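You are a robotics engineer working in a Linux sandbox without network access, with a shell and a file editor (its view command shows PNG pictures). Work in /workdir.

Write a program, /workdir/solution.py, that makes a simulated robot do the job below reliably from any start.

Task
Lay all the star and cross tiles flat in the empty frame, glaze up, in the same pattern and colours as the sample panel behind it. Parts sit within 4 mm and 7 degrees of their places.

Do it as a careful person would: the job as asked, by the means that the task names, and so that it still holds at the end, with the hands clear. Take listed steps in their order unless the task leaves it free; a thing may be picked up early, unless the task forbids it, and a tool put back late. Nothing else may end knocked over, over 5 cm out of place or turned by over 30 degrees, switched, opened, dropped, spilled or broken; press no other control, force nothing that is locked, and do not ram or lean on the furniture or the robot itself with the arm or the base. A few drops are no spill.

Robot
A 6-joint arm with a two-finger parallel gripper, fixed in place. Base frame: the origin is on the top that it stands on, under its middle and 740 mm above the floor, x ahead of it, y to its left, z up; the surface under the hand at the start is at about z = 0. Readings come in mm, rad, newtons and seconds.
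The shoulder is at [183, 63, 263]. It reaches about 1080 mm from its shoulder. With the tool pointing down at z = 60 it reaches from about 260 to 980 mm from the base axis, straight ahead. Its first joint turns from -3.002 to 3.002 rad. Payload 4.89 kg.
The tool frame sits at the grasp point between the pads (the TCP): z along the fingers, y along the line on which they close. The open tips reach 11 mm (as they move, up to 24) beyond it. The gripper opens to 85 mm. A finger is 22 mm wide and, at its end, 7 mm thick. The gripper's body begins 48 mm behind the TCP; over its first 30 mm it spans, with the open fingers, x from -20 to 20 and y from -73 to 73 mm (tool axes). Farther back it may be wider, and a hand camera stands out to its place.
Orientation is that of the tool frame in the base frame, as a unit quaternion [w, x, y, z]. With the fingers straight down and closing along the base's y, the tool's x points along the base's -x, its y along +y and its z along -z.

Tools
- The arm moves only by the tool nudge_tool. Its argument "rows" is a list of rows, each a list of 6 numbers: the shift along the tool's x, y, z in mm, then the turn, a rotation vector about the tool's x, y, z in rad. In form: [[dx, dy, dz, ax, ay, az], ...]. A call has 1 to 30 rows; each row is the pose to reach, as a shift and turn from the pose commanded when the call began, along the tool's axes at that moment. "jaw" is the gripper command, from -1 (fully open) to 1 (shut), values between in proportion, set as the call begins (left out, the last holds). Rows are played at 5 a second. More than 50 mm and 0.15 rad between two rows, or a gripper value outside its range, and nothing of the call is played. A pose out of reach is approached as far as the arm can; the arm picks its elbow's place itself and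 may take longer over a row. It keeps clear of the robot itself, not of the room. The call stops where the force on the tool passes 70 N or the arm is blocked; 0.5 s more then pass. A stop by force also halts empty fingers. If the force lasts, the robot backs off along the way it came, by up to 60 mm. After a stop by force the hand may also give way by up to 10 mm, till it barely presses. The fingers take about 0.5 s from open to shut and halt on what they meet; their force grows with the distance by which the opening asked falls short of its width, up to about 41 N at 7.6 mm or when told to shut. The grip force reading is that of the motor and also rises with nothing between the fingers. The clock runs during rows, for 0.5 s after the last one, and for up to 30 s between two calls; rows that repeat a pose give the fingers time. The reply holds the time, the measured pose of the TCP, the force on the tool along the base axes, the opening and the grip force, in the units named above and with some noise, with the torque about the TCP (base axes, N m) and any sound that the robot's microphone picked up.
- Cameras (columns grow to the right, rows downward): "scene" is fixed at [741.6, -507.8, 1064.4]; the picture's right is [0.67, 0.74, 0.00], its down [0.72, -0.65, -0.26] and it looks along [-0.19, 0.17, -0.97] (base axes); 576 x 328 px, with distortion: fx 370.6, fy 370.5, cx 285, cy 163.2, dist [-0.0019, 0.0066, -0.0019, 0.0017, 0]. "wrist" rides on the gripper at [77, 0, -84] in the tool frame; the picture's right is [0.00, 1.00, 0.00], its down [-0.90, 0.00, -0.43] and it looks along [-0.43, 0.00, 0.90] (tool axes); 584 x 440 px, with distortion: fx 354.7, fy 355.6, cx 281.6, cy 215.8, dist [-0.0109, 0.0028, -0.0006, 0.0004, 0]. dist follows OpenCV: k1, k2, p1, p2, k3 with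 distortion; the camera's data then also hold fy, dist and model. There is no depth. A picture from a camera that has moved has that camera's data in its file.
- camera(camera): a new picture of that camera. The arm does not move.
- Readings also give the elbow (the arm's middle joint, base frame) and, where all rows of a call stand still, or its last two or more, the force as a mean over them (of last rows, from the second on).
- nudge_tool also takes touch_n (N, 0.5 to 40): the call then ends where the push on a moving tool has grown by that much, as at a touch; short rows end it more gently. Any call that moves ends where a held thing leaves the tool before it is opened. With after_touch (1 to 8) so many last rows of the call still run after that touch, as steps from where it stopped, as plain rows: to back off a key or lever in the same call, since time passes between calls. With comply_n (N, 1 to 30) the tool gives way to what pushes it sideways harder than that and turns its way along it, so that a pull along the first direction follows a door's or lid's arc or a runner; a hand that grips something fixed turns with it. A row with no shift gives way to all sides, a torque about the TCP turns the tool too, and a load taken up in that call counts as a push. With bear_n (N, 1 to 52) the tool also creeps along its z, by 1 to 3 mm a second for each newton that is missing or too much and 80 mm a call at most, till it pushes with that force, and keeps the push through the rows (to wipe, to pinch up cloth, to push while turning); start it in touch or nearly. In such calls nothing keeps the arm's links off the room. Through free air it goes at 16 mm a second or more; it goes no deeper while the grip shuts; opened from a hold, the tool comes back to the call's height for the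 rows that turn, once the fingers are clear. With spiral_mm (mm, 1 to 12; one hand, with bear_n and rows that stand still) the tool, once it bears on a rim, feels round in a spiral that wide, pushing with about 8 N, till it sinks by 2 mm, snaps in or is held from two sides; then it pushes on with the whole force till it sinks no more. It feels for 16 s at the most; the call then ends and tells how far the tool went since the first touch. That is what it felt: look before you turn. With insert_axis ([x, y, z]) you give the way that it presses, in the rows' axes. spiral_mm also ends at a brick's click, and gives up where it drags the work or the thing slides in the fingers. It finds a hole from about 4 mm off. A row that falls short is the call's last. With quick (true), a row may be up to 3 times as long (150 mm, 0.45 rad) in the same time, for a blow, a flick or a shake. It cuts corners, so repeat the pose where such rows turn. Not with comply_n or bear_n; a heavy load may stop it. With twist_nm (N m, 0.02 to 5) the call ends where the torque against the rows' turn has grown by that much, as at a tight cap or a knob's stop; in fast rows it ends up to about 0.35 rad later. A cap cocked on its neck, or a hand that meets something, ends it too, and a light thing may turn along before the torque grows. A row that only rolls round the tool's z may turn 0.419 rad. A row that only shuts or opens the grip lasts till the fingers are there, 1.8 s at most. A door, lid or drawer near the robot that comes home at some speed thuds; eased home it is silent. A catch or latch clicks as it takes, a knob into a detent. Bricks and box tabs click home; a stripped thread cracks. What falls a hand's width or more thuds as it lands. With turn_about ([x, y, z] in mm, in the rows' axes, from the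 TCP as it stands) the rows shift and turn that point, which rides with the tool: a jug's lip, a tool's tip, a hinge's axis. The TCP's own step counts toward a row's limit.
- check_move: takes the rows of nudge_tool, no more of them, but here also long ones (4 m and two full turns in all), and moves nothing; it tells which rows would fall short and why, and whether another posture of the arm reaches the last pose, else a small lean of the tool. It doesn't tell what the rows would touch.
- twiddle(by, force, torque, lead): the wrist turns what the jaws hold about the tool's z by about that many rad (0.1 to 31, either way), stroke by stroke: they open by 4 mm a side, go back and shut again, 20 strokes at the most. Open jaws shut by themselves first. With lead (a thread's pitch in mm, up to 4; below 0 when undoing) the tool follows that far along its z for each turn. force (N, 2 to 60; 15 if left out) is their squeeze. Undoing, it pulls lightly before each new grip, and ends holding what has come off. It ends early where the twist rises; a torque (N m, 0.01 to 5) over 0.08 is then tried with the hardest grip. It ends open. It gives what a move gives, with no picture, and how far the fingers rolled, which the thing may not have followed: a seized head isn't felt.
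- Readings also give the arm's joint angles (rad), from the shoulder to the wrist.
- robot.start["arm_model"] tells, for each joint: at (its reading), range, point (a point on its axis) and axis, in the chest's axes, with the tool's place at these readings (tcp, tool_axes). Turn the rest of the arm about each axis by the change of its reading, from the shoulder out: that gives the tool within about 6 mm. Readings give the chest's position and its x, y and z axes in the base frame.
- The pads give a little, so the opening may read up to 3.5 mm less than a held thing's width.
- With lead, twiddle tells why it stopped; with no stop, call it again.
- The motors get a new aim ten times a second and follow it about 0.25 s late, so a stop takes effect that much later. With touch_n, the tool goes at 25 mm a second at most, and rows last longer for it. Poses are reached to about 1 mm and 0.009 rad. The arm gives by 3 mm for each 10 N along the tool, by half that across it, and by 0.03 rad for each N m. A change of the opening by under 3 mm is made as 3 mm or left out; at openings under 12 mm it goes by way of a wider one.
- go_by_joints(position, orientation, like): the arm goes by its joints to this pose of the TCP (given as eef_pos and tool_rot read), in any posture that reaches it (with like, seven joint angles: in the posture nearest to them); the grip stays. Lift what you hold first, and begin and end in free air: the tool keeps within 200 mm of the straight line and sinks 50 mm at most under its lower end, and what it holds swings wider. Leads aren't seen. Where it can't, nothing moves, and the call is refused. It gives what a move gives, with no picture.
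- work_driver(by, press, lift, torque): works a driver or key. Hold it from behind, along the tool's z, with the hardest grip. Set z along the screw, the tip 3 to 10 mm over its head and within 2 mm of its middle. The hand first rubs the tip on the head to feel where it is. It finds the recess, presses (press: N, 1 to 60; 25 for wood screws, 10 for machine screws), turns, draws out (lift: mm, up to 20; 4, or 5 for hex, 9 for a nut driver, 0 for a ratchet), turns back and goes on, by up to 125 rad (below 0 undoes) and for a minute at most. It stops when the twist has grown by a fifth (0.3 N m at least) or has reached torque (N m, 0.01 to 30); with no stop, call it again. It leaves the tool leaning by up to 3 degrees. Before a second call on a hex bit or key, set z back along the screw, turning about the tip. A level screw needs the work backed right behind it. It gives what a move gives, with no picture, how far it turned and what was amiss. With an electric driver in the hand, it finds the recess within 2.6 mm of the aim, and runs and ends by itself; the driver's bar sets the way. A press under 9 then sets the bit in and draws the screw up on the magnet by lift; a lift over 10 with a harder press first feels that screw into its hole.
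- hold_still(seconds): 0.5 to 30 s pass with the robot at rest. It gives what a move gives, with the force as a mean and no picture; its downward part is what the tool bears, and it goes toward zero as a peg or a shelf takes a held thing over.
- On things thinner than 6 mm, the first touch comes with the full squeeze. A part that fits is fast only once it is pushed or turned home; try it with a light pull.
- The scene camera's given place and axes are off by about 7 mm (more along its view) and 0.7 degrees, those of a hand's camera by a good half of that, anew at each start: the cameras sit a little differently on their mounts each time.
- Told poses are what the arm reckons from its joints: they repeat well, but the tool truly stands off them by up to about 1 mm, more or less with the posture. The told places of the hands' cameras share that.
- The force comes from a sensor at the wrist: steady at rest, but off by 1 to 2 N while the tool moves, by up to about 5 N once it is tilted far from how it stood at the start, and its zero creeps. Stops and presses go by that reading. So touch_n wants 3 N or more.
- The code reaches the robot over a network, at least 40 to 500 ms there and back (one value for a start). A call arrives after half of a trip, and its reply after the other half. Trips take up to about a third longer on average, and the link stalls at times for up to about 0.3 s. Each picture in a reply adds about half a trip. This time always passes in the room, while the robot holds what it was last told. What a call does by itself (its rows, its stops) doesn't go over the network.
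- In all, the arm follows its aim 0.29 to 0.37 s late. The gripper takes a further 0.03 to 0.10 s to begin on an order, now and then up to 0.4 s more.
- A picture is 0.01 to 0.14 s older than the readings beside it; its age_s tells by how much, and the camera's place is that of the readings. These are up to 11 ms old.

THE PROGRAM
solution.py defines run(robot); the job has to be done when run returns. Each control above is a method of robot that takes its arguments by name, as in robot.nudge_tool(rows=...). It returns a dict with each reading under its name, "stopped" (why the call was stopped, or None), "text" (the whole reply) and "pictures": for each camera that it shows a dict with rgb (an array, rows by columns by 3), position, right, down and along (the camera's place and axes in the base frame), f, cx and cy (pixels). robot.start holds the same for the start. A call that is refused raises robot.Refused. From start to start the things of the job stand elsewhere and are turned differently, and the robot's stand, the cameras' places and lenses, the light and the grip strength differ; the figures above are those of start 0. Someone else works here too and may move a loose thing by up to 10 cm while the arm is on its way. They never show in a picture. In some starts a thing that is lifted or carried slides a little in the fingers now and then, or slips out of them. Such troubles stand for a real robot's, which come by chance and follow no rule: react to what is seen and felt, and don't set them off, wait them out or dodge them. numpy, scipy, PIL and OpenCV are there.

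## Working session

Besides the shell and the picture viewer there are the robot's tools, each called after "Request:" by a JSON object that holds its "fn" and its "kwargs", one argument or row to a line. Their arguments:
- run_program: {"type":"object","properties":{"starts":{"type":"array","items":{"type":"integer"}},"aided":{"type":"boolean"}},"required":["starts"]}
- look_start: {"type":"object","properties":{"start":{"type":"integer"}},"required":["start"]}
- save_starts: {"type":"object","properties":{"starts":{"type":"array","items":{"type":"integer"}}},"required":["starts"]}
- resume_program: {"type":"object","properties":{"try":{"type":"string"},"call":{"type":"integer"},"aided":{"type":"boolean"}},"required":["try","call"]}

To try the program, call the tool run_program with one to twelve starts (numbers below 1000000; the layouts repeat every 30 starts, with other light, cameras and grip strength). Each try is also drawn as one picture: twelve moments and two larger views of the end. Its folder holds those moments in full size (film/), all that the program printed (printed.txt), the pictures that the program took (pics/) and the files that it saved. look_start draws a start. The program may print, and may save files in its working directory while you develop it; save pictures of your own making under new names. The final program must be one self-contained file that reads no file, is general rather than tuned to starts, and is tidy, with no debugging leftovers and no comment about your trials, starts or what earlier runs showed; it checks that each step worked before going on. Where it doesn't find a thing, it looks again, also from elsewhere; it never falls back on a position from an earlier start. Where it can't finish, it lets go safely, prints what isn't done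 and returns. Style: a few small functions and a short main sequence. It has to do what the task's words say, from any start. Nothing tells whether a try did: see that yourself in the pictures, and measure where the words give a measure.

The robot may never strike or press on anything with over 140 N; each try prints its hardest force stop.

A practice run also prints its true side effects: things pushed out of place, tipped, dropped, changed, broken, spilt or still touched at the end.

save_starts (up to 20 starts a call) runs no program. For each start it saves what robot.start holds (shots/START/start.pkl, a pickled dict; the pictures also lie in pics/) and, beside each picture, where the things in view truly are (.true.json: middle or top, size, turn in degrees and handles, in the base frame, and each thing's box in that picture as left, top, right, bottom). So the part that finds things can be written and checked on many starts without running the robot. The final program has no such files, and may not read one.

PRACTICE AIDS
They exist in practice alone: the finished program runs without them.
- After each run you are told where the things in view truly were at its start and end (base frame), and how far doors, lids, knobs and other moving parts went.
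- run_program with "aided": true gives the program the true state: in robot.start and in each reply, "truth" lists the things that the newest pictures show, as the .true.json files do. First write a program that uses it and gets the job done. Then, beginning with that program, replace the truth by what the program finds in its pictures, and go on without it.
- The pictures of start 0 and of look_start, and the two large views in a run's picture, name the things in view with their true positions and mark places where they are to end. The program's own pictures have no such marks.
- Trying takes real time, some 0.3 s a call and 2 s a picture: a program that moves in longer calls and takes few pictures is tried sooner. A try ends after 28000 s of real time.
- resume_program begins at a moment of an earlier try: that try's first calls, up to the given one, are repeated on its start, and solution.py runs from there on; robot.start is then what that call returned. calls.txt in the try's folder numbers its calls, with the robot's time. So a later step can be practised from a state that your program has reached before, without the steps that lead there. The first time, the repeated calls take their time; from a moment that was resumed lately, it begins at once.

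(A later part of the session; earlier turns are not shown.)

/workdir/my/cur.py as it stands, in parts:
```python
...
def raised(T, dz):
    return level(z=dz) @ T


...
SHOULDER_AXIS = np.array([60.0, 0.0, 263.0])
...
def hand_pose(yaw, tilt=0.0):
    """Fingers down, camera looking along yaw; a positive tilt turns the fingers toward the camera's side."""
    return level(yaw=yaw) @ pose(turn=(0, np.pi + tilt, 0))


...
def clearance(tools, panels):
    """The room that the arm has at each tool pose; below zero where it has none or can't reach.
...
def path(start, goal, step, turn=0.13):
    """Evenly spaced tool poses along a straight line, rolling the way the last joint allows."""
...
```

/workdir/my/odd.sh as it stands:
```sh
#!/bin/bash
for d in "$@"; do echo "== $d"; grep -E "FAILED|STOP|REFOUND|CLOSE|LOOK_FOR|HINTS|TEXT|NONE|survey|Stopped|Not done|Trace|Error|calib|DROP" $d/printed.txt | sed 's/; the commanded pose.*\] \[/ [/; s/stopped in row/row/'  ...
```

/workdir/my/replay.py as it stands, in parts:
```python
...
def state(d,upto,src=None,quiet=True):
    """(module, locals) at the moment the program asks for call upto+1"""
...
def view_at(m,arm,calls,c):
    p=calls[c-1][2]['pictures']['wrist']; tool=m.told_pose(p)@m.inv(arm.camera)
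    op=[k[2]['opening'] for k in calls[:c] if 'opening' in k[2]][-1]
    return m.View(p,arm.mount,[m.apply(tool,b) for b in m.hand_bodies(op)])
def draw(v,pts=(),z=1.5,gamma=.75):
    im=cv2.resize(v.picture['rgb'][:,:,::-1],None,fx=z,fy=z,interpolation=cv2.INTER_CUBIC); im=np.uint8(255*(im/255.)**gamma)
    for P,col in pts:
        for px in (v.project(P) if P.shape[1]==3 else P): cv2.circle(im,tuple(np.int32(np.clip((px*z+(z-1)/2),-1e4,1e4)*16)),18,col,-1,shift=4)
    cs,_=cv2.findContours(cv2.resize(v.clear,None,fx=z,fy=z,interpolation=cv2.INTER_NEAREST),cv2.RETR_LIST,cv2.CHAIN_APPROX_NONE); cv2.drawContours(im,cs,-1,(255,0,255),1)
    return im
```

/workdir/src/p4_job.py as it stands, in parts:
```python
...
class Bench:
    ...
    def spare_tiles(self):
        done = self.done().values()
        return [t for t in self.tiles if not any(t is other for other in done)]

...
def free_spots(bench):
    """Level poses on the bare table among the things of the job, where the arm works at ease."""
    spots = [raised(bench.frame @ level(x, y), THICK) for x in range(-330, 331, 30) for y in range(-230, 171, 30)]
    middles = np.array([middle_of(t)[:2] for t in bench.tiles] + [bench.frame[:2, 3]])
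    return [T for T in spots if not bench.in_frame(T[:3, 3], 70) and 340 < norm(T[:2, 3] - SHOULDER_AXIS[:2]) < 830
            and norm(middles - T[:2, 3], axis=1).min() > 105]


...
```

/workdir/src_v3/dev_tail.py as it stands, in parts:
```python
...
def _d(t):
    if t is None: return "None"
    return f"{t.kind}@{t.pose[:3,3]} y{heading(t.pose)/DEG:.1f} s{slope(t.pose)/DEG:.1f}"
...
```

Request:
{"fn": "run_program", "kwargs": {
  "starts": [7,19,13,5]
}}

```text
start 7: the program ran to its end; ended at 691 s after 393 calls; force stops 0; side effects: none; picture: runs/014_start7/film.png
truly, at the start (base frame, mm): tile frame middle [525.0, -248.0, 13.0], turned 3.0 degrees; corner tile middle [422.0, -75.0, 7.0], turned 0.0 degrees; corner tile middle [487.0, -57.0, 7.0], turned 114.0 degrees; corner tile middle [564.0, -78.0, 7.0], turned -25.0 degrees; corner tile middle [637.0, -74.0, 7.0], turned -2.0 degrees; edge tile middle [756.0, -265.0, 7.0], turned -6.0 degrees; edge tile middle [738.0, -130.0, 7.0], turned -34.0 degrees; edge tile middle [762.0, 12.0, 7.0], turned 26.0 degrees; edge tile middle [868.0, -291.0, 7.0], turned 21.0 degrees; edge tile middle [903.0, -136.0, 7.0], turned 12.0 degrees; edge tile middle [772.0, 87.0, 7.0], turned -8.0 degrees; white star tile middle [176.0, -192.0, 7.0], turned 4.0 degrees; yellow star tile middle [317.0, -320.0, 7.0], turned -18.0 degrees; blue star tile middle [332.0, -73.0, 7.0], turned -7.0 degrees; blue star tile middle [178.0, -300.0, 7.0], turned -12.0 degrees; yellow star tile middle [216.0, -43.0, 7.0], turned 28.0 degrees
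truly, at the end (base frame, mm): tile frame middle [525.0, -248.0, 13.0], turned 3.0 degrees; corner tile middle [623.0, -182.0, 23.0], turned -176.0 degrees; corner tile middle [628.0, -304.0, 23.0], turned 93.0 degrees; corner tile middle [428.0, -313.0, 23.0], turned 2.0 degrees; corner tile middle [422.0, -193.0, 23.0], turned -88.0 degrees; edge tile middle [483.0, -190.0, 23.0], turned -178.0 degrees; edge tile middle [425.0, -252.0, 23.0], turned -88.0 degrees; edge tile middle [489.0, -309.0, 23.0], turned 2.0 degrees; edge tile middle [563.0, -185.0, 23.0], turned -177.0 degrees; edge tile middle [567.0, -306.0, 23.0], turned 3.0 degrees; edge tile middle [625.0, -243.0, 23.0], turned 92.0 degrees; white star tile middle [447.0, -292.0, 23.0], turned 48.0 degrees; yellow star tile middle [524.0, -207.0, 23.0], turned 3.0 degrees; blue star tile middle [605.0, -284.0, 23.0], turned 3.0 degrees; blue star tile middle [196.0, -314.0, 7.0], turned -12.0 degrees; yellow star tile middle [527.0, -287.0, 23.0], turned 3.0 degrees
rect True
[277 478s]   held [ 0.4 -0.9 -0.  -0.  -0.  -4.5] 76.9
[283 487s]   -> 14 ok 3:2.0/0.3 14:2.3/0.3
[289 498s] pick blue@[ 178.2 -299.2   14. ] y33.5 s0.0 cost 18.1 w 77.2 got 77.2 tilt 18 direct False
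[292 506s]   set aside blue@[ 198.2 -314.4   15.4] y32.9 s0.3
[292 506s]   -> 15 OPEN 3:2.0/0.3 14:2.3/0.3
[298 516s] pick blue@[ 198.2 -314.4   15.4] y32.9 s0.3 cost 16.0 w 77.2 got 77.2 tilt 10 direct False
[301 523s]   set aside blue@[ 198.7 -314.8   14.7] y32.9 s0.1
[301 523s]   -> 15 OPEN 3:2.0/0.3 14:2.3/0.3
[307 532s] pick blue@[ 198.7 -314.8   14.7] y32.9 s0.1 cost 17.0 w 77.2 got 77.2 tilt 10 direct False
[310 540s]   set aside blue@[ 198.6 -314.3   15.1] y33.0 s0.3
[310 540s]   -> 15 OPEN 3:2.0/0.3 14:2.3/0.3
[316 549s] pick white@[ 176.1 -191.8   14. ] y4.3 s0.0 cost 21.7 w 77.2 got 77.2 tilt 26 direct False
[319 558s]   set aside white@[ 315.4 -248.5   15.9] y32.9 s0.1
[319 558s]   -> 12 OPEN 3:2.0/0.3 14:2.3/0.3
[325 568s] pick white@[ 315.4 -248.5   15.9] y32.9 s0.1 cost 0.0 w 77.2 got 77.2 tilt 0 direct True
[327 570s]   held [ 0.1  0.1 -0.   0.   0.   0. ] 77.2
[334 579s]   -> 12 ok 3:2.0/0.3 12:0.1/0.2 14:2.3/0.3
[340 591s] pick yellow@[216.6 -42.7  14. ] y27.8 s0.0 cost 19.0 w 77.2 got 77.2 tilt 38 direct False
[343 600s]   set aside yellow@[ 315.6 -246.9   15.1] y2.5 s0.2
[343 600s]   -> 13 OPEN 3:2.0/0.3 14:2.3/0.3
[349 610s] pick yellow@[ 315.6 -246.9   15.1] y2.5 s0.2 cost 0.0 w 77.2 got 77.2 tilt 0 direct True
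[351 612s]   held [ 0.2 -0.  -0.   0.   0.   0.1] 77.2
[357 620s]   -> 13 ok 0:2.0/0.5 3:2.0/0.3 13:0.7/0.2 14:2.3/0.3
[364 631s] pick blue@[ 198.6 -314.3   15.1] y33.0 s0.3 cost 18.2 w 77.2 got 77.2 tilt 20 direct False
[367 639s]   set aside blue@[ 197.4 -313.4   15.6] y32.9 s0.1
[367 639s]   -> 15 OPEN 0:2.0/0.5 3:2.0/0.3 14:2.3/0.3
[375 655s] pick blue@[ 197.4 -313.4   15.6] y32.9 s0.1 cost 18.5 w 77.2 got 77.2 tilt 18 direct False
[378 662s]   set aside blue@[ 196.7 -313.3   14.6] y32.8 s0.0
[378 662s]   -> 15 OPEN 0:2.0/0.5 3:2.0/0.3 14:2.3/0.3
[386 678s] pick blue@[ 196.7 -313.3   14.6] y32.8 s0.0 cost 18.6 w 77.2 got 77.2 tilt 20 direct False
[389 686s]   set aside blue@[ 196.6 -313.7   15.4] y32.9 s0.0
[389 686s]   -> 15 OPEN 0:2.0/0.5 3:2.0/0.3 14:2.3/0.3
[393 690s] inspect 17 0:2.0/0.5 1:1.1/0.2 2:0.9/0.9 3:1.3/0.6 4:2.1/0.2 5:1.8/0.4 6:0.7/0.5 7:0.3/0.0 8:1.1/0.4 9:1.6/0.5 10:0.6/0.1 11:1.3/0.2 12:1.0/0.2 13:1.1/0.3 14:1.9/0.3 16:1.7/0.0 17:1.5/0.3
Not done: tiles not in place: blue
[393 690s] real 395 cpu 28

start 19: the program ran to its end; ended at 659 s after 362 calls; force stops 0; side effects: none; picture: runs/014_start19/film.png
truly, at the start (base frame, mm): tile frame middle [249.0, -488.0, 13.0], turned -91.0 degrees; corner tile middle [457.0, -363.0, 7.0], turned -88.0 degrees; corner tile middle [400.0, -424.0, 7.0], turned 178.0 degrees; corner tile middle [469.0, -478.0, 7.0], turned -87.0 degrees; corner tile middle [402.0, -591.0, 7.0], turned 72.0 degrees; edge tile middle [298.0, -709.0, 7.0], turned -87.0 degrees; edge tile middle [374.0, -708.0, 7.0], turned -106.0 degrees; edge tile middle [506.0, -694.0, 7.0], turned -94.0 degrees; edge tile middle [293.0, -855.0, 7.0], turned -87.0 degrees; edge tile middle [381.0, -836.0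, 7.0], turned -105.0 degrees; edge tile middle [462.0, -846.0, 7.0], turned -90.0 degrees; white star tile middle [301.0, -142.0, 7.0], turned -88.0 degrees; yellow star tile middle [144.0, -267.0, 7.0], turned -92.0 degrees; blue star tile middle [431.0, -268.0, 7.0], turned -87.0 degrees; blue star tile middle [183.0, -160.0, 7.0], turned -99.0 degrees; yellow star tile middle [429.0, -153.0, 7.0], turned -80.0 degrees
truly, at the end (base frame, mm): tile frame middle [249.0, -488.0, 13.0], turned -91.0 degrees; corner tile middle [308.0, -590.0, 23.0], turned 89.0 degrees; corner tile middle [187.0, -587.0, 23.0], turned 1.0 degrees; corner tile middle [191.0, -387.0, 23.0], turned -92.0 degrees; corner tile middle [310.0, -389.0, 23.0], turned 177.0 degrees; edge tile middle [250.0, -388.0, 23.0], turned 179.0 degrees; edge tile middle [188.0, -448.0, 23.0], turned -91.0 degrees; edge tile middle [188.0, -528.0, 23.0], turned -91.0 degrees; edge tile middle [309.0, -529.0, 23.0], turned 89.0 degrees; edge tile middle [309.0, -449.0, 23.0], turned 89.0 degrees; edge tile middle [248.0, -588.0, 23.0], turned -2.0 degrees; white star tile middle [210.0, -408.0, 23.0], turned -91.0 degrees; yellow star tile middle [210.0, -488.0, 23.0], turned -46.0 degrees; blue star tile middle [208.0, -567.0, 23.0], turned -135.0 degrees; blue star tile middle [289.0, -409.0, 23.0], turned -91.0 degrees; yellow star tile middle [289.0, -489.0, 23.0], turned -136.0 degrees
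edge@[ 442.1 -845.1   14. ] y-90.2 s0.0 cost 20.4 w 21.4 got 21.7 tilt 30 direct False
[215 406s]   set aside edge@[ 361.7 -759.    14.9] y-90.5 s0.2
[215 406s]   -> 6 OPEN 
[221 416s] pick edge@[ 361.7 -759.    14.9] y-90.5 s0.2 cost 2.0 w 21.4 got 21.1 tilt 0 direct True
[223 420s]   held [ 0.  -0.8 -0.3 -2.1 -1.1  0.8] 21.1
[229 430s]   -> 6 ok 6:0.8/1.0
[235 442s] pick white@[ 315.  -270.1   14. ] y20.5 s0.0 cost 0.0 w 77.2 got 77.2 tilt 0 direct True
[237 445s]   held [ 0.1  0.4  0.  -0.   0.   0. ] 77.2
[244 456s]   -> 17 ok 17:1.6/0.2
[246 460s] CLOSE corner@[ 169.3 -605.7   30. ] y0.9 s0.0 -> None
[246 460s] pick corner@[ 169.3 -605.7   30. ] y0.9 s0.0 FAILED
[246 460s]   -> 1 ok 1:1.4/1.5
[253 473s] pick yellow@[ 144.6 -267.4   14. ] y-1.9 s0.0 cost 23.8 w 77.2 got 77.2 tilt 38 direct False
[256 481s]   set aside yellow@[ 260.6 -277.2   15.1] y29.4 s0.3
[256 481s]   -> 16 OPEN 
[262 493s] pick yellow@[ 260.6 -277.2   15.1] y29.4 s0.3 cost 3.1 w 77.2 got 77.2 tilt 0 direct True
[264 495s]   held [-0.5  0.1  0.  -0.   0.   0.1] 77.2
[274 509s]   -> 13 ok 13:1.7/0.1
[280 521s] pick blue@[ 430.1 -268.3   14. ] y3.4 s0.0 cost 1.6 w 77.2 got 77.2 tilt 0 direct True
[282 524s]   held [ 0.1  0.   0.  -0.  -0.   0. ] 77.2
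[289 535s]   -> 14 ok 14:1.1/0.3
[295 546s] pick blue@[ 182.7 -160.3   14. ] y35.7 s0.0 cost 21.4 w 77.2 got 77.2 tilt 38 direct False
[298 554s]   set aside blue@[ 260.5 -277.6   14.8] y29.6 s0.1
[298 554s]   -> 15 OPEN 
[304 566s] pick blue@[ 260.5 -277.6   14.8] y29.6 s0.1 cost 0.0 w 77.2 got 77.2 tilt 0 direct True
[306 568s]   held [-0.1  0.3  0.  -0.  -0.  -0. ] 77.2
[313 578s]   -> 15 ok 15:1.2/0.0
[319 590s] pick white@[ 301.3 -142.    14. ] y2.1 s0.0 cost 16.0 w 77.2 got 77.2 tilt 10 direct False
[322 598s]   set aside white@[ 322.2 -218.4   14.8] y-0.8 s0.1
[322 598s]   -> 12 OPEN 
[328 608s] pick white@[ 322.2 -218.4   14.8] y-0.8 s0.1 cost 2.8 w 77.2 got 77.2 tilt 0 direct True
[330 610s]   held [-0.4  0.   0.  -0.  -0.  -0. ] 77.2
[340 624s]   -> 12 ok 12:1.0/0.1
[346 636s] pick yellow@[ 428.8 -153.1   14. ] y10.0 s0.0 cost 0.0 w 77.2 got 77.2 tilt 0 direct True
[348 639s]   held [ 0.2 -0.2  0.   0.  -0.  -0.1] 77.2
[358 652s]   -> 16 ok 16:0.7/0.0
[362 658s] inspect 18 0:1.6/0.6 1:1.3/1.3 2:0.7/0.1 3:0.7/1.9 4:0.6/0.0 5:0.7/0.4 6:0.9/0.8 7:0.1/0.5 8:0.6/0.4 9:0.1/0.2 10:0.9/0.2 11:0.9/0.1 12:1.1/0.0 13:1.9/0.1 14:1.2/0.3 15:1.2/0.1 16:0.6/0.1 17:1.4/0.2
All tiles lie in the frame as in the sample.
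[362 658s] real 364 cpu 24

start 13: the program ran to its end; ended at 583 s after 350 calls; force stops 0; side effects: none; picture: runs/014_start13/film.png
truly, at the start (base frame, mm): tile frame middle [193.0, 563.0, 13.0], turned 47.0 degrees; corner tile middle [-7.0, 654.0, 7.0], turned 36.0 degrees; corner tile middle [70.0, 640.0, 7.0], turned -66.0 degrees; corner tile middle [95.0, 706.0, 7.0], turned 32.0 degrees; corner tile middle [122.0, 768.0, 7.0], turned 69.0 degrees; edge tile middle [329.0, 724.0, 7.0], turned 46.0 degrees; edge tile middle [266.0, 783.0, 7.0], turned 24.0 degrees; edge tile middle [203.0, 864.0, 7.0], turned 69.0 degrees; edge tile middle [447.0, 814.0, 7.0], turned 62.0 degrees; edge tile middle [402.0, 872.0, 7.0], turned 54.0 degrees; edge tile middle [314.0, 943.0, 7.0], turned 42.0 degrees; white star tile middle [-75.0, 356.0, 7.0], turned 58.0 degrees; yellow star tile middle [95.0, 349.0, 7.0], turned 19.0 degrees; blue star tile middle [-97.0, 554.0, 7.0], turned 86.0 degrees; blue star tile middle [85.0, 205.0, 7.0], turned 50.0 degrees; yellow star tile middle [-177.0, 449.0, 7.0], turned 42.0 degrees
truly, at the end (base frame, mm): tile frame middle [193.0, 563.0, 13.0], turned 47.0 degrees; corner tile middle [218.0, 677.0, 23.0], turned -132.0 degrees; corner tile middle [306.0, 596.0, 23.0], turned 137.0 degrees; corner tile middle [168.0, 449.0, 23.0], turned 46.0 degrees; corner tile middle [82.0, 532.0, 23.0], turned -44.0 degrees; edge tile middle [126.0, 491.0, 23.0], turned -43.0 degrees; edge tile middle [209.0, 494.0, 23.0], turned 47.0 degrees; edge tile middle [265.0, 552.0, 23.0], turned 47.0 degrees; edge tile middle [122.0, 575.0, 23.0], turned -133.0 degrees; edge tile middle [176.0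, 634.0, 23.0], turned -133.0 degrees; edge tile middle [263.0, 637.0, 23.0], turned 136.0 degrees; white star tile middle [168.0, 479.0, 23.0], turned 47.0 degrees; yellow star tile middle [164.0, 593.0, 23.0], turned 2.0 degrees; blue star tile middle [277.0, 595.0, 23.0], turned 47.0 degrees; blue star tile middle [109.0, 534.0, 23.0], turned 92.0 degrees; yellow star tile middle [222.0, 537.0, 23.0], turned 2.0 degrees
8 tilt 26 direct False
[219 379s] STOP stopped in row 15: the force on the tool changed by as much as was asked; the commanded pose now lies on the r [234.5, 801.3, 31.6] [1.0, -1.1, 1.8] 37.8
[221 382s]   set aside edge@[255.3 795.1  18. ] y46.7 s0.1
[221 382s]   -> 6 OPEN 
[227 393s] pick edge@[255.3 795.1  18. ] y46.7 s0.1 cost 2.0 w 21.4 got 21.8 tilt 0 direct True
[229 397s]   held [ 0.9  0.   0.  -0.   0.   0.3] 21.8
[235 406s]   -> 6 ok 6:1.0/0.6
[241 417s] pick white@[ -1.6 470.3  14. ] y0.6 s0.0 cost 0.0 w 77.2 got 77.1 tilt 0 direct True
[243 420s]   held [-0.9  0.   0.   0.  -0.  -0.2] 77.1
[249 428s]   -> 17 ok 17:1.7/0.2
[255 439s] pick yellow@[ 95.8 349.6  14. ] y19.2 s0.0 cost 0.0 w 77.2 got 77.1 tilt 0 direct True
[257 442s]   held [-0.8 -0.2  0.   0.   0.  -0. ] 77.1
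[266 453s]   -> 16 ok 16:2.0/0.1
[272 463s] pick blue@[-96.4 555.3  14. ] y-3.9 s0.0 cost 0.0 w 77.2 got 77.1 tilt 0 direct True
[274 466s]   held [-0.6 -0.5  0.   0.   0.   0.2] 77.1
[280 474s]   -> 14 ok 14:1.2/0.1 16:2.0/0.1
[286 485s] pick white@[-74.  356.6  14. ] y12.9 s0.0 cost 0.0 w 77.2 got 77.1 tilt 0 direct True
[287 487s] STOP stopped in row 4: the held thing left the tool; the commanded pose is now the measured one [20.4, 405.1, 61.9] [0.4, -0.5, -0.5] 0.0
[288 488s]   LAY FAILED 12 0.0
[294 495s] LOOK_FOR [ 20.3 405.   61.8] {'white': 1} -> {} ['white@[-63.2 362.1  14. ] y12.2 s0.0']
[294 495s]   -> 12 OPEN 16:2.0/0.1
[300 506s] pick white@[-63.2 362.1  14. ] y12.2 s0.0 cost 0.0 w 77.2 got 77.1 tilt 0 direct True
[302 508s]   held [-0.4  0.8  0.  -0.  -0.   0.1] 77.1
[308 516s]   -> 12 ok 12:0.9/0.2 16:2.0/0.1
[314 526s] pick blue@[ 85.3 205.9  14. ] y5.1 s0.0 cost 18.1 w 77.2 got 77.1 tilt 30 direct False
[317 534s]   set aside blue@[130.4 334.7  15.6] y16.5 s0.1
[317 534s]   -> 15 OPEN 16:2.0/0.1
[323 544s] pick blue@[130.4 334.7  15.6] y16.5 s0.1 cost 0.0 w 77.2 got 77.1 tilt 0 direct True
[325 546s]   held [-0.4 -0.8 -1.8  0.2 -0.3  4. ] 76.8
[331 555s]   -> 15 ok 15:1.1/0.5 16:2.0/0.1
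[337 565s] pick yellow@[-176.5  449.9   14. ] y-3.0 s0.0 cost 0.0 w 77.2 got 77.1 tilt 0 direct True
[339 568s]   held [-0.1 -1.5  0.   0.   0.   0.1] 77.1
[346 578s]   -> 13 ok 13:1.0/0.1 16:2.0/0.1
[350 582s] inspect 18 0:1.1/0.2 1:1.1/0.3 2:1.0/1.2 3:0.7/0.3 4:1.5/0.4 5:0.8/0.6 6:0.9/0.3 7:0.7/0.2 8:0.1/0.1 9:0.9/0.4 10:1.0/0.1 11:0.9/0.3 12:0.8/0.2 13:1.1/0.0 14:1.1/0.2 15:0.8/0.5 16:1.9/0.0 17:1.5/0.1
All tiles lie in the frame as in the sample.
[350 582s] real 340 cpu 25

start 5: the program ran to its end; ended at 553 s after 328 calls; force stops 0; side effects: none; picture: runs/014_start5/film.png
truly, at the start (base frame, mm): tile frame middle [184.0, 566.0, 13.0], turned 45.0 degrees; corner tile middle [-8.0, 606.0, 7.0], turned 54.0 degrees; corner tile middle [55.0, 655.0, 7.0], turned 71.0 degrees; corner tile middle [96.0, 703.0, 7.0], turned 63.0 degrees; corner tile middle [149.0, 757.0, 7.0], turned 140.0 degrees; edge tile middle [403.0, 718.0, 7.0], turned 85.0 degrees; edge tile middle [273.0, 798.0, 7.0], turned 28.0 degrees; edge tile middle [208.0, 848.0, 7.0], turned 29.0 degrees; edge tile middle [456.0, 806.0, 7.0], turned 77.0 degrees; edge tile middle [398.0, 883.0, 7.0], turned 51.0 degrees; edge tile middle [326.0, 938.0, 7.0], turned 74.0 degrees; white star tile middle [-77.0, 367.0, 7.0], turned 42.0 degrees; yellow star tile middle [64.0, 362.0, 7.0], turned 45.0 degrees; blue star tile middle [-81.0, 525.0, 7.0], turned 56.0 degrees; blue star tile middle [-19.0, 244.0, 7.0], turned 27.0 degrees; yellow star tile middle [-201.0, 450.0, 7.0], turned 68.0 degrees
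truly, at the end (base frame, mm): tile frame middle [184.0, 566.0, 13.0], turned 45.0 degrees; corner tile middle [212.0, 679.0, 23.0], turned -135.0 degrees; corner tile middle [298.0, 595.0, 23.0], turned 135.0 degrees; corner tile middle [155.0, 453.0, 23.0], turned 44.0 degrees; corner tile middle [70.0, 537.0, 23.0], turned -43.0 degrees; edge tile middle [113.0, 579.0, 23.0], turned -135.0 degrees; edge tile middle [113.0, 496.0, 23.0], turned -45.0 degrees; edge tile middle [198.0, 496.0, 23.0], turned 45.0 degrees; edge tile middle [169.0, 636.0, 23.0], turned -135.0 degrees; edge tile middle [254.0, 552.0, 23.0], turned 45.0 degrees; edge tile middle [253.0, 635.0, 23.0], turned 134.0 degrees; white star tile middle [156.0, 482.0, 23.0], turned 0.0 degrees; yellow star tile middle [155.0, 595.0, 23.0], turned 45.0 degrees; blue star tile middle [268.0, 593.0, 23.0], turned 45.0 degrees; blue star tile middle [100.0, 539.0, 23.0], turned 0.0 degrees; yellow star tile middle [212.0, 539.0, 23.0], turned 45.0 degrees
[167 292s] pick cross@[544.7 683.8  14. ] y44.1 s0.0 cost 0.0 w 52.3 got 51.9 tilt 0 direct True
[169 295s]   held [ 0.2 -0.4  0.  -0.   0.   0.1] 51.9
[177 306s]   -> 11 ok 11:0.5/0.1
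[183 319s] pick edge@[412.4 870.7  14. ] y50.7 s0.0 cost 20.9 w 37.6 got 37.5 tilt 18 direct False
[186 327s]   set aside edge@[378.1 752.8  15. ] y44.9 s0.2
[186 327s]   -> 5 OPEN 
[192 338s] pick edge@[378.1 752.8  15. ] y44.9 s0.2 cost 0.0 w 21.4 got 21.6 tilt 0 direct True
[194 340s]   held [-0.4 -1.5  0.   0.  -0.   0.6] 21.6
[200 350s]   -> 5 ok 5:1.1/0.2
[206 360s] pick edge@[344.6 932.7  14. ] y73.7 s0.0 cost 21.7 w 37.6 got 37.5 tilt 26 direct False
[209 369s]   set aside edge@[317.4 780.6  14.9] y75.3 s0.3
[209 369s]   -> 6 OPEN 
[215 380s] pick edge@[317.4 780.6  14.9] y75.3 s0.3 cost 2.0 w 21.4 got 21.6 tilt 0 direct True
[217 383s]   held [ 0.9 -0.9 -0.6 -1.9 -1.2  0.8] 21.6
[224 393s]   -> 6 ok 6:1.6/0.8
[230 404s] pick white@[ -2.6 444.9  14. ] y2.6 s0.0 cost 0.0 w 77.2 got 77.1 tilt 0 direct True
[232 407s]   held [-0.7  0.1 -0.   0.  -0.   0. ] 77.1
[238 416s]   -> 17 ok 17:2.0/0.2
[244 426s] pick yellow@[ 62.9 362.7  14. ] y0.5 s0.0 cost 0.0 w 77.2 got 77.1 tilt 0 direct True
[246 428s]   held [-0.6 -0.  -0.  -0.  -0.   0. ] 77.1
[252 437s]   -> 16 ok 16:1.9/0.1 17:2.1/0.3
[258 448s] pick blue@[-81.3 525.5  14. ] y11.5 s0.0 cost 0.0 w 77.2 got 77.1 tilt 0 direct True
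[260 450s]   held [-0.4 -0.8 -0.   0.  -0.  -0. ] 77.1
[266 459s]   -> 14 ok 14:0.7/0.1
[272 470s] pick white@[-77.5 367.4  14. ] y-2.7 s0.0 cost 0.0 w 77.2 got 77.1 tilt 0 direct True
[274 472s]   held [-0.2 -0.7  0.   0.  -0.   0.1] 77.1
[282 483s]   -> 12 ok 12:1.4/0.4
[288 494s] pick blue@[-19.6 244.4  14. ] y27.0 s0.0 cost 16.1 w 77.2 got 77.1 tilt 10 direct False
[291 502s]   set aside blue@[-14.1 339.7  14.7] y15.1 s0.2
[291 502s]   -> 15 OPEN 
[297 510s] pick blue@[-14.1 339.7  14.7] y15.1 s0.2 cost 0.0 w 77.2 got 77.1 tilt 0 direct True
[299 513s]   held [ 0.  -1.3  0.   0.   0.   0.1] 77.1
[306 522s]   -> 15 ok 15:1.2/0.0
[312 532s] pick yellow@[-202.3  450.6   14. ] y23.3 s0.0 cost 0.0 w 77.2 got 77.1 tilt 0 direct True
[314 536s]   held [-0.4 -1.   0.   0.  -0.   0.1] 77.1
[324 548s]   -> 13 ok 13:1.7/0.2
[328 552s] inspect 18 0:1.4/0.6 1:0.7/0.0 2:0.7/0.0 3:0.2/1.7 4:1.2/0.1 5:1.3/0.4 6:1.8/0.7 7:0.8/0.1 8:0.2/0.2 9:0.9/0.2 10:0.8/0.1 11:0.5/0.0 12:1.6/0.4 13:1.5/0.1 14:1.0/0.1 15:1.3/0.0 16:1.6/0.1 17:1.8/0.2
All tiles lie in the frame as in the sample.
[328 552s] real 317 cpu 22
```

```bash
cd /workdir && W=200 my/odd.sh runs/014_*; cat > my/t28.py <<'EOF'
import sys,numpy as np
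sys.path.insert(0,'my'); import replay
np.set_printoptions(suppress=True,precision=0,linewidth=220)
m,L=replay.state('runs/014_start7',292)
arm,b=L['arm'],L['bench']
print([m._d(t) for t in b.spare_tiles()])
for T in m.free_spots(b):
    tools=[m.raised(T,8)@m.hand_pose(y*m.DEG) for y in range(0,360,30)]
    if m.norm(T[:2,3])<480: print(T[:2,3], round(m.norm(T[:2,3]-m.SHOULDER_AXIS[:2])), np.minimum(m.clearance(tools,arm.panels),m.clearance([m.raised(t,50) for t in tools],arm.panels)))
EOF
python3 my/t28.py
```

```text
== runs/014_start13
[8 14s] calib [-3.2  0.4  5.5 -2.4  0.2 -2.8] [194.  563.1   0. ] 46.67 0.96 4
[20 36s] survey 18 {}
[75 133s] STOP row 10: the force on the tool changed by as much as was asked [-0.1, -0.7, 1.0] 21.1
[81 141s] FRAME REFOUND True [194.  563.4  -0. ] 46.66
[219 379s] STOP row 15: the force on the tool changed by as much as was asked [1.0, -1.1, 1.8] 37.8
[287 487s] STOP row 4: the held thing left the tool [0.4, -0.5, -0.5] 0.0
[288 488s]   LAY FAILED 12 0.0
[294 495s] LOOK_FOR [ 20.3 405.   61.8] {'white': 1} -> {} ['white@[-63.2 362.1  14. ] y12.2 s0.0']
== runs/014_start19
[8 14s] calib [  2.8  -1.1  -0.1  -2.7 -11.4   3.9] [ 248.9 -487.8    0. ] 89.39 0.99 4
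[21 43s] survey 18 {}
[59 118s] pick corner@[ 415.5 -614.5   14. ] y72.7 s0.0 FAILED
[61 120s] CLOSE corner@[ 414.5 -614.5   14. ] y72.7 s0.0 -> None
[61 120s] pick corner@[ 414.5 -614.5   14. ] y72.7 s0.0 FAILED
[112 212s] CLOSE corner@[ 169.4 -605.9   30. ] y0.5 s0.0 -> None
[112 212s] pick corner@[ 169.4 -605.9   30. ] y0.5 s0.0 FAILED
[246 460s] CLOSE corner@[ 169.3 -605.7   30. ] y0.9 s0.0 -> None
[246 460s] pick corner@[ 169.3 -605.7   30. ] y0.9 s0.0 FAILED
== runs/014_start5
[8 13s] calib [-1.1 -0.4 -5.7 -4.1 -2.9  3.2] [183.3 565.5   0. ] 45.07 1.0 4
[18 33s] survey 18 {}
== runs/014_start7
[8 13s] calib [-3.3 -1.1 -9.3 -2.6  6.8 -7.8] [ 524.9 -247.8    0. ] 2.8 0.96 4
[21 44s] survey 18 {}
[138 249s] STOP row 10: the force on the tool changed by as much as was asked [-0.2, 0.1, 0.2] 21.1
[144 258s] CLOSE cross@[ 841.9 -393.7   14. ] y2.5 s0.0 -> None
[144 258s] pick cross@[ 841.9 -393.7   14. ] y2.5 s0.0 FAILED
[164 290s] FRAME REFOUND False [ 524.7 -248.1   -0. ] 2.83
[180 315s] FRAME REFOUND True [ 524.7 -248.    -0. ] 2.81
[202 358s] STOP row 10: the held thing left the tool [-0.3, 0.5, -0.9] 0.0
[203 359s]   LAY FAILED 6 0.0
[205 361s] LOOK_FOR [738.2  13.7  69.4] {'edge': 1} -> {} ['edge@[740.1  20.8  14. ] y-56.8 s0.0']
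[228 400s] STOP row 4: the held thing left the tool [-0.8, 0.1, -0.4] 0.0
[229 402s]   LAY FAILED 16 0.0
[231 404s] LOOK_FOR [ 410.6 -268.2   61.8] {'yellow': 1} -> {} ['white@[ 305.6 -200.8   14. ] y36.9 s0.0', 'yellow@[ 328.7 -307.8   14. ] y27.4 s0.0']
Not done: tiles not in place: blue
['yellow@[216.6 -42.7  14. ] y27.8 s0.0', 'white@[ 176.1 -191.8   14. ] y4.3 s0.0', 'blue@[ 198.2 -314.4   15.4] y32.9 s0.3']
[ 204.7 -434. ] 457 [ 20.4  20.4  20.4 -70.9  20.4  20.4  20.4  20.4  20.4  20.4  20.4  20.4]
[ 263.1 -401. ] 450 [ 44.5  44.5  44.5 -43.6  44.5  44.5  44.5  44.5  44.5  44.5  44.5  44.5]
[ 291.6 -369.6] 436 [ 57.   57.   57.  -19.2  34.3  57.   57.   57.   57.   57.   57.   57. ]
[ 320.1 -338.1] 427 [59.  59.  59.  22.4 -7.2 59.  59.  59.  59.  59.  59.  59. ]
[ 318.6 -308.2] 402 [ 59.   59.   59.   29.1 -14.   59.   59.   59.   59.   59.   59.   59. ]
[ 317.1 -278.2] 379 [ 59.   59.   59.   36.8 -21.7  59.   59.   59.   59.   59.   59.   59. ]
[ 315.6 -248.2] 356 [ 59.   59.   59.   45.8 -30.7  59.   59.   59.   59.   59.   59.   59. ]
```

View /workdir/runs/014_start7/film.png

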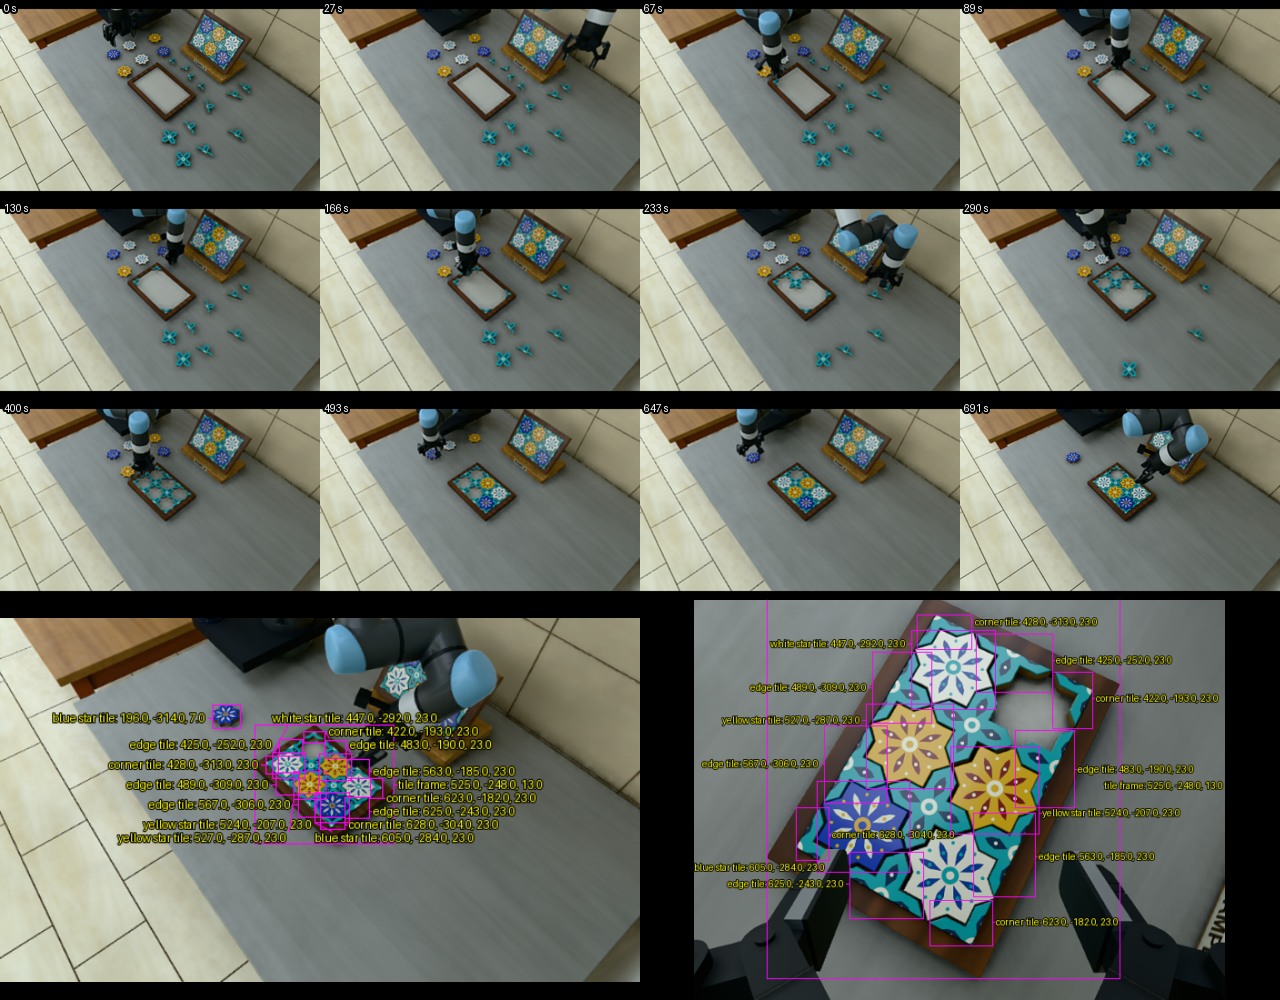

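```bash
cd /workdir && grep -n -A3 -B3 "FAILED" runs/014_start19/printed.txt | cut -c1-170 | head -50; echo; sed -n '/^\[13[0-9]/,/^\[19[0-9]/p' runs/014_start7/printed.txt | cut -c1-200; echo; sed -n '/^\[7[0-9]/,/^\[9[0-9]/p' runs/014_start13/printed.txt | cut -c1-200
```

```text
7-[44 90s] pick corner@[ 449.7 -458.8   14. ] y-87.1 s0.0 cost 6.9 w 9.7 got 9.6 tilt 0 direct True
8-[46 93s]   held [ 0.1 -0.6  0.   0.  -0.   0. ] 9.6
9-[52 103s]   -> 0 ok 0:1.6/0.9
10:[59 118s] pick corner@[ 415.5 -614.5   14. ] y72.7 s0.0 FAILED
11-[59 118s]   -> 3 OPEN 
12-[61 120s] CLOSE corner@[ 414.5 -614.5   14. ] y72.7 s0.0 -> None
13:[61 120s] pick corner@[ 414.5 -614.5   14. ] y72.7 s0.0 FAILED
14-[61 120s]   -> 3 OPEN 
15-[67 131s] pick cross@[ 176.8 -693.5   14. ] y85.0 s0.0 cost 0.0 w 52.3 got 52.1 tilt 0 direct True
16-[69 134s]   held [-0.1 -0.   0.  -0.  -0.  -0.1] 52.1
--
22-[101 192s]   held [-0.1  0.3 -0.   0.   0.   0. ] 9.6
23-[109 205s]   -> 2 ok 1:2.0/1.3 2:1.0/0.2
24-[112 212s] CLOSE corner@[ 169.4 -605.9   30. ] y0.5 s0.0 -> None
25:[112 212s] pick corner@[ 169.4 -605.9   30. ] y0.5 s0.0 FAILED
26-[112 212s]   -> 1 ok 1:1.5/1.5
27-[118 225s] pick edge@[ 354.8 -702.2   14. ] y-106.1 s0.0 cost 4.3 w 21.4 got 21.1 tilt 0 direct True
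28-[120 228s]   held [-0.2 -0.4  0.   0.  -0.   0.5] 21.1
--
52-[237 445s]   held [ 0.1  0.4  0.  -0.   0.   0. ] 77.2
53-[244 456s]   -> 17 ok 17:1.6/0.2
54-[246 460s] CLOSE corner@[ 169.3 -605.7   30. ] y0.9 s0.0 -> None
55:[246 460s] pick corner@[ 169.3 -605.7   30. ] y0.9 s0.0 FAILED
56-[246 460s]   -> 1 ok 1:1.4/1.5
57-[253 473s] pick yellow@[ 144.6 -267.4   14. ] y-1.9 s0.0 cost 23.8 w 77.2 got 77.2 tilt 38 direct False
58-[256 481s]   set aside yellow@[ 260.6 -277.2   15.1] y29.4 s0.3

[133 240s] pick edge@[770.5  -5.3  14. ] y26.4 s0.0 cost 1.2 w 21.4 got 21.1 tilt 0 direct True
[135 243s]   held [-0.5 -1.2 -0.   0.  -0.  -0.1] 21.1
[138 249s] STOP stopped in row 10: the force on the tool changed by as much as was asked; the commanded pose now lies on the r [488.4, -305.2, 45.8] [-0.2, 0.1, 0.2] 21.1
[142 254s]   -> 4 ok 4:1.9/0.3
[144 258s] CLOSE cross@[ 841.9 -393.7   14. ] y2.5 s0.0 -> None
[144 258s] pick cross@[ 841.9 -393.7   14. ] y2.5 s0.0 FAILED
[144 258s]   -> 11 OPEN 
[150 268s] pick edge@[ 874.4 -310.6   14. ] y21.0 s0.0 cost 0.0 w 21.4 got 21.4 tilt 0 direct True
[153 275s]   held [ 0.5 -0.3 -2.2  3.3  0.2  0.3] 21.4
[164 290s] FRAME REFOUND False [ 524.7 -248.1   -0. ] 2.83
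[164 290s]   -> 7 ok 7:0.0/0.0
[170 300s] pick cross@[ 837.1 -462.3   14. ] y2.8 s0.0 cost 2.0 w 21.4 got 21.4 tilt 0 direct True
[172 303s]   held [-0.1 -0.2 -0.   0.  -0.  -0. ] 21.4
[180 315s] FRAME REFOUND True [ 524.7 -248.    -0. ] 2.81
[180 315s]   -> 11 ok 11:0.8/0.0
[187 332s] pick edge@[ 907.6 -155.1   14. ] y12.0 s0.0 cost 0.0 w 21.4 got 21.1 tilt 0 direct True
[189 335s]   held [-0.4 -0.3 -0.   0.  -0.   0.5] 21.1
[195 344s]   -> 5 ok 4:2.2/0.6 5:0.8/0.1

[70 124s] pick edge@[343.8 710.1  14. ] y46.3 s0.0 cost 0.0 w 21.4 got 21.8 tilt 0 direct True
[72 128s]   held [ 0.2 -1.8  0.   0.  -0.   0. ] 21.1
[75 133s] STOP stopped in row 10: the force on the tool changed by as much as was asked; the commanded pose now lies on the r [129.8, 496.1, 46.9] [-0.1, -0.7, 1.0] 21.1
[81 141s] FRAME REFOUND True [194.  563.4  -0. ] 46.66
[81 141s]   -> 9 OPEN 9:3.1/0.5
[87 151s] pick edge@[112.9 479.   30. ] y-43.8 s0.0 cost 0.0 w 21.4 got 21.8 tilt 0 direct True
[89 152s]   held [-0.4 -0.5 -0.  -0.   0.   0.1] 21.8
[98 165s]   -> 9 ok 9:1.0/0.2
```

```bash
cd /workdir && sed -n 50,66p runs/014_start19/calls.txt | cut -c1-330; grep held runs/014_*/printed.txt | grep -E " 7[67]\.[0-9]$" | cut -c1-120
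```

```text
50 101.5 s nudge_tool
51 103.2 s nudge_tool
52 103.6 s camera
53 106.9 s nudge_tool
54 107.2 s camera
55 107.9 s check_move
56 109.8 s nudge_tool
57 113.2 s nudge_tool
58 114.9 s nudge_tool
59 117.6 s nudge_tool
60 119.5 s nudge_tool
61 119.9 s camera
62 123.2 s nudge_tool
63 123.6 s camera
64 124.4 s check_move
65 126.3 s nudge_tool
66 129.7 s nudge_tool
runs/014_start13/printed.txt:[243 420s]   held [-0.9  0.   0.   0.  -0.  -0.2] 77.1
runs/014_start13/printed.txt:[257 442s]   held [-0.8 -0.2  0.   0.   0.  -0. ] 77.1
runs/014_start13/printed.txt:[274 466s]   held [-0.6 -0.5  0.   0.   0.   0.2] 77.1
runs/014_start13/printed.txt:[302 508s]   held [-0.4  0.8  0.  -0.  -0.   0.1] 77.1
runs/014_start13/printed.txt:[325 546s]   held [-0.4 -0.8 -1.8  0.2 -0.3  4. ] 76.8
runs/014_start13/printed.txt:[339 568s]   held [-0.1 -1.5  0.   0.   0.   0.1] 77.1
runs/014_start19/printed.txt:[237 445s]   held [ 0.1  0.4  0.  -0.   0.   0. ] 77.2
runs/014_start19/printed.txt:[264 495s]   held [-0.5  0.1  0.  -0.   0.   0.1] 77.2
runs/014_start19/printed.txt:[282 524s]   held [ 0.1  0.   0.  -0.  -0.   0. ] 77.2
runs/014_start19/printed.txt:[306 568s]   held [-0.1  0.3  0.  -0.  -0.  -0. ] 77.2
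runs/014_start19/printed.txt:[330 610s]   held [-0.4  0.   0.  -0.  -0.  -0. ] 77.2
runs/014_start19/printed.txt:[348 639s]   held [ 0.2 -0.2  0.   0.  -0.  -0.1] 77.2
runs/014_start5/printed.txt:[232 407s]   held [-0.7  0.1 -0.   0.  -0.   0. ] 77.1
runs/014_start5/printed.txt:[246 428s]   held [-0.6 -0.  -0.  -0.  -0.   0. ] 77.1
runs/014_start5/printed.txt:[260 450s]   held [-0.4 -0.8 -0.   0.  -0.  -0. ] 77.1
runs/014_start5/printed.txt:[274 472s]   held [-0.2 -0.7  0.   0.  -0.   0.1] 77.1
runs/014_start5/printed.txt:[299 513s]   held [ 0.  -1.3  0.   0.   0.   0.1] 77.1
runs/014_start5/printed.txt:[314 536s]   held [-0.4 -1.   0.   0.  -0.   0.1] 77.1
runs/014_start7/printed.txt:[239 416s]   held [ 0.3  0.1 -0.  -0.  -0.  -0.1] 77.2
runs/014_start7/printed.txt:[254 439s]   held [-0.1  0.  -0.   0.   0.   0.1] 77.2
runs/014_start7/printed.txt:[277 478s]   held [ 0.4 -0.9 -0.  -0.  -0.  -4.5] 76.9
runs/014_start7/printed.txt:[327 570s]   held [ 0.1  0.1 -0.   0.   0.   0. ] 77.2
runs/014_start7/printed.txt:[351 612s]   held [ 0.2 -0.  -0.   0.   0.   0.1] 77.2
```

```bash
cd /workdir && cat > my/t29.py <<'EOF'
import sys,numpy as np,cv2
sys.path.insert(0,'my'); import replay
np.set_printoptions(suppress=True,precision=1,linewidth=220)
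d='runs/014_start19'
m,L=replay.state(d,60)
calls=L['calls']; arm=L['arm']; b=L['bench']
for i in range(52,63):
    n,k,o=calls[i]; print(i+1,n,o.get('eef_pos'),o.get('opening'),o.get('stopped'))
ims=[replay.draw(replay.view_at(m,arm,calls,c),z=1) for c in (54,61)]
cv2.imwrite('my/o.png',np.hstack(ims))
for d,cs in (('runs/014_start13',(72,77,79,81)),('runs/014_start7',(135,142,162,164))):
    m,L=replay.state(d,cs[-1]); calls=L['calls']; arm=L['arm']; b=L['bench']
    for i in range(cs[0]-1,min(cs[-1],cs[0]+10)):
        n,k,o=calls[i]; print(i+1,n,o.get('eef_pos'),o.get('opening'),o.get('ft_force'),len(k.get('rows',[])))
EOF
python3 my/t29.py
```

```text
53 nudge_tool [417.6, -589.3, 83.1] 85.2 None
54 camera None None None
55 check_move None None None
56 nudge_tool [416.7, -589.5, 52.5] 21.7 None
57 nudge_tool [416.4, -588.8, 31.8] 21.7 None
58 nudge_tool [416.5, -588.9, 31.9] 0.0 None
59 nudge_tool [416.4, -588.7, 81.9] 22.0 None
60 nudge_tool [415.6, -589.6, 81.6] 85.2 None
61 camera None None None
62 nudge_tool [177.1, -693.4, 75.8] 85.2 None
63 camera None None None
72 camera None None None 0
73 nudge_tool [130.3, 494.5, 69.3] 21.1 [0.8, -0.7, 0.0] 2
74 nudge_tool [128.7, 495.0, 62.8] 21.1 [0.5, 0.4, 0.2] 1
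75 nudge_tool [129.8, 496.1, 46.9] 21.1 [-0.1, -0.7, 1.0] 10
76 hold_still [129.8, 496.1, 46.9] 21.1 [-0.7, -0.9, 1.2] 0
77 nudge_tool [129.8, 495.5, 76.7] 29.4 [0.0, -0.9, -0.2] 7
78 nudge_tool [132.0, 498.1, 85.0] 85.1 [0.0, -0.9, -0.4] 1
79 camera None None None 0
80 nudge_tool [229.7, 586.9, 301.9] 85.1 [0.5, -0.4, -0.2] 7
81 camera None None None 0
135 camera None None None 0
136 nudge_tool [488.7, -304.6, 68.2] 21.1 [-0.6, 0.2, -0.5] 3
137 nudge_tool [488.3, -304.1, 62.7] 21.1 [-0.2, 0.2, -1.0] 1
138 nudge_tool [488.4, -305.2, 45.8] 21.1 [-0.2, 0.1, 0.2] 10
139 hold_still [488.4, -305.2, 45.8] 21.1 [-0.4, 0.1, 0.3] 0
140 nudge_tool [488.5, -305.2, 76.0] 29.7 [-0.3, 0.1, -1.2] 7
141 nudge_tool [488.4, -299.9, 84.3] 85.1 [-0.2, 0.1, -1.1] 1
142 camera None None None 0
143 nudge_tool [841.6, -392.2, 74.6] 85.1 [-0.5, 0.0, -0.6] 9
144 camera None None None 0
145 nudge_tool [865.9, -287.7, 78.8] 85.1 [-1.0, 0.0, -0.7] 9
```

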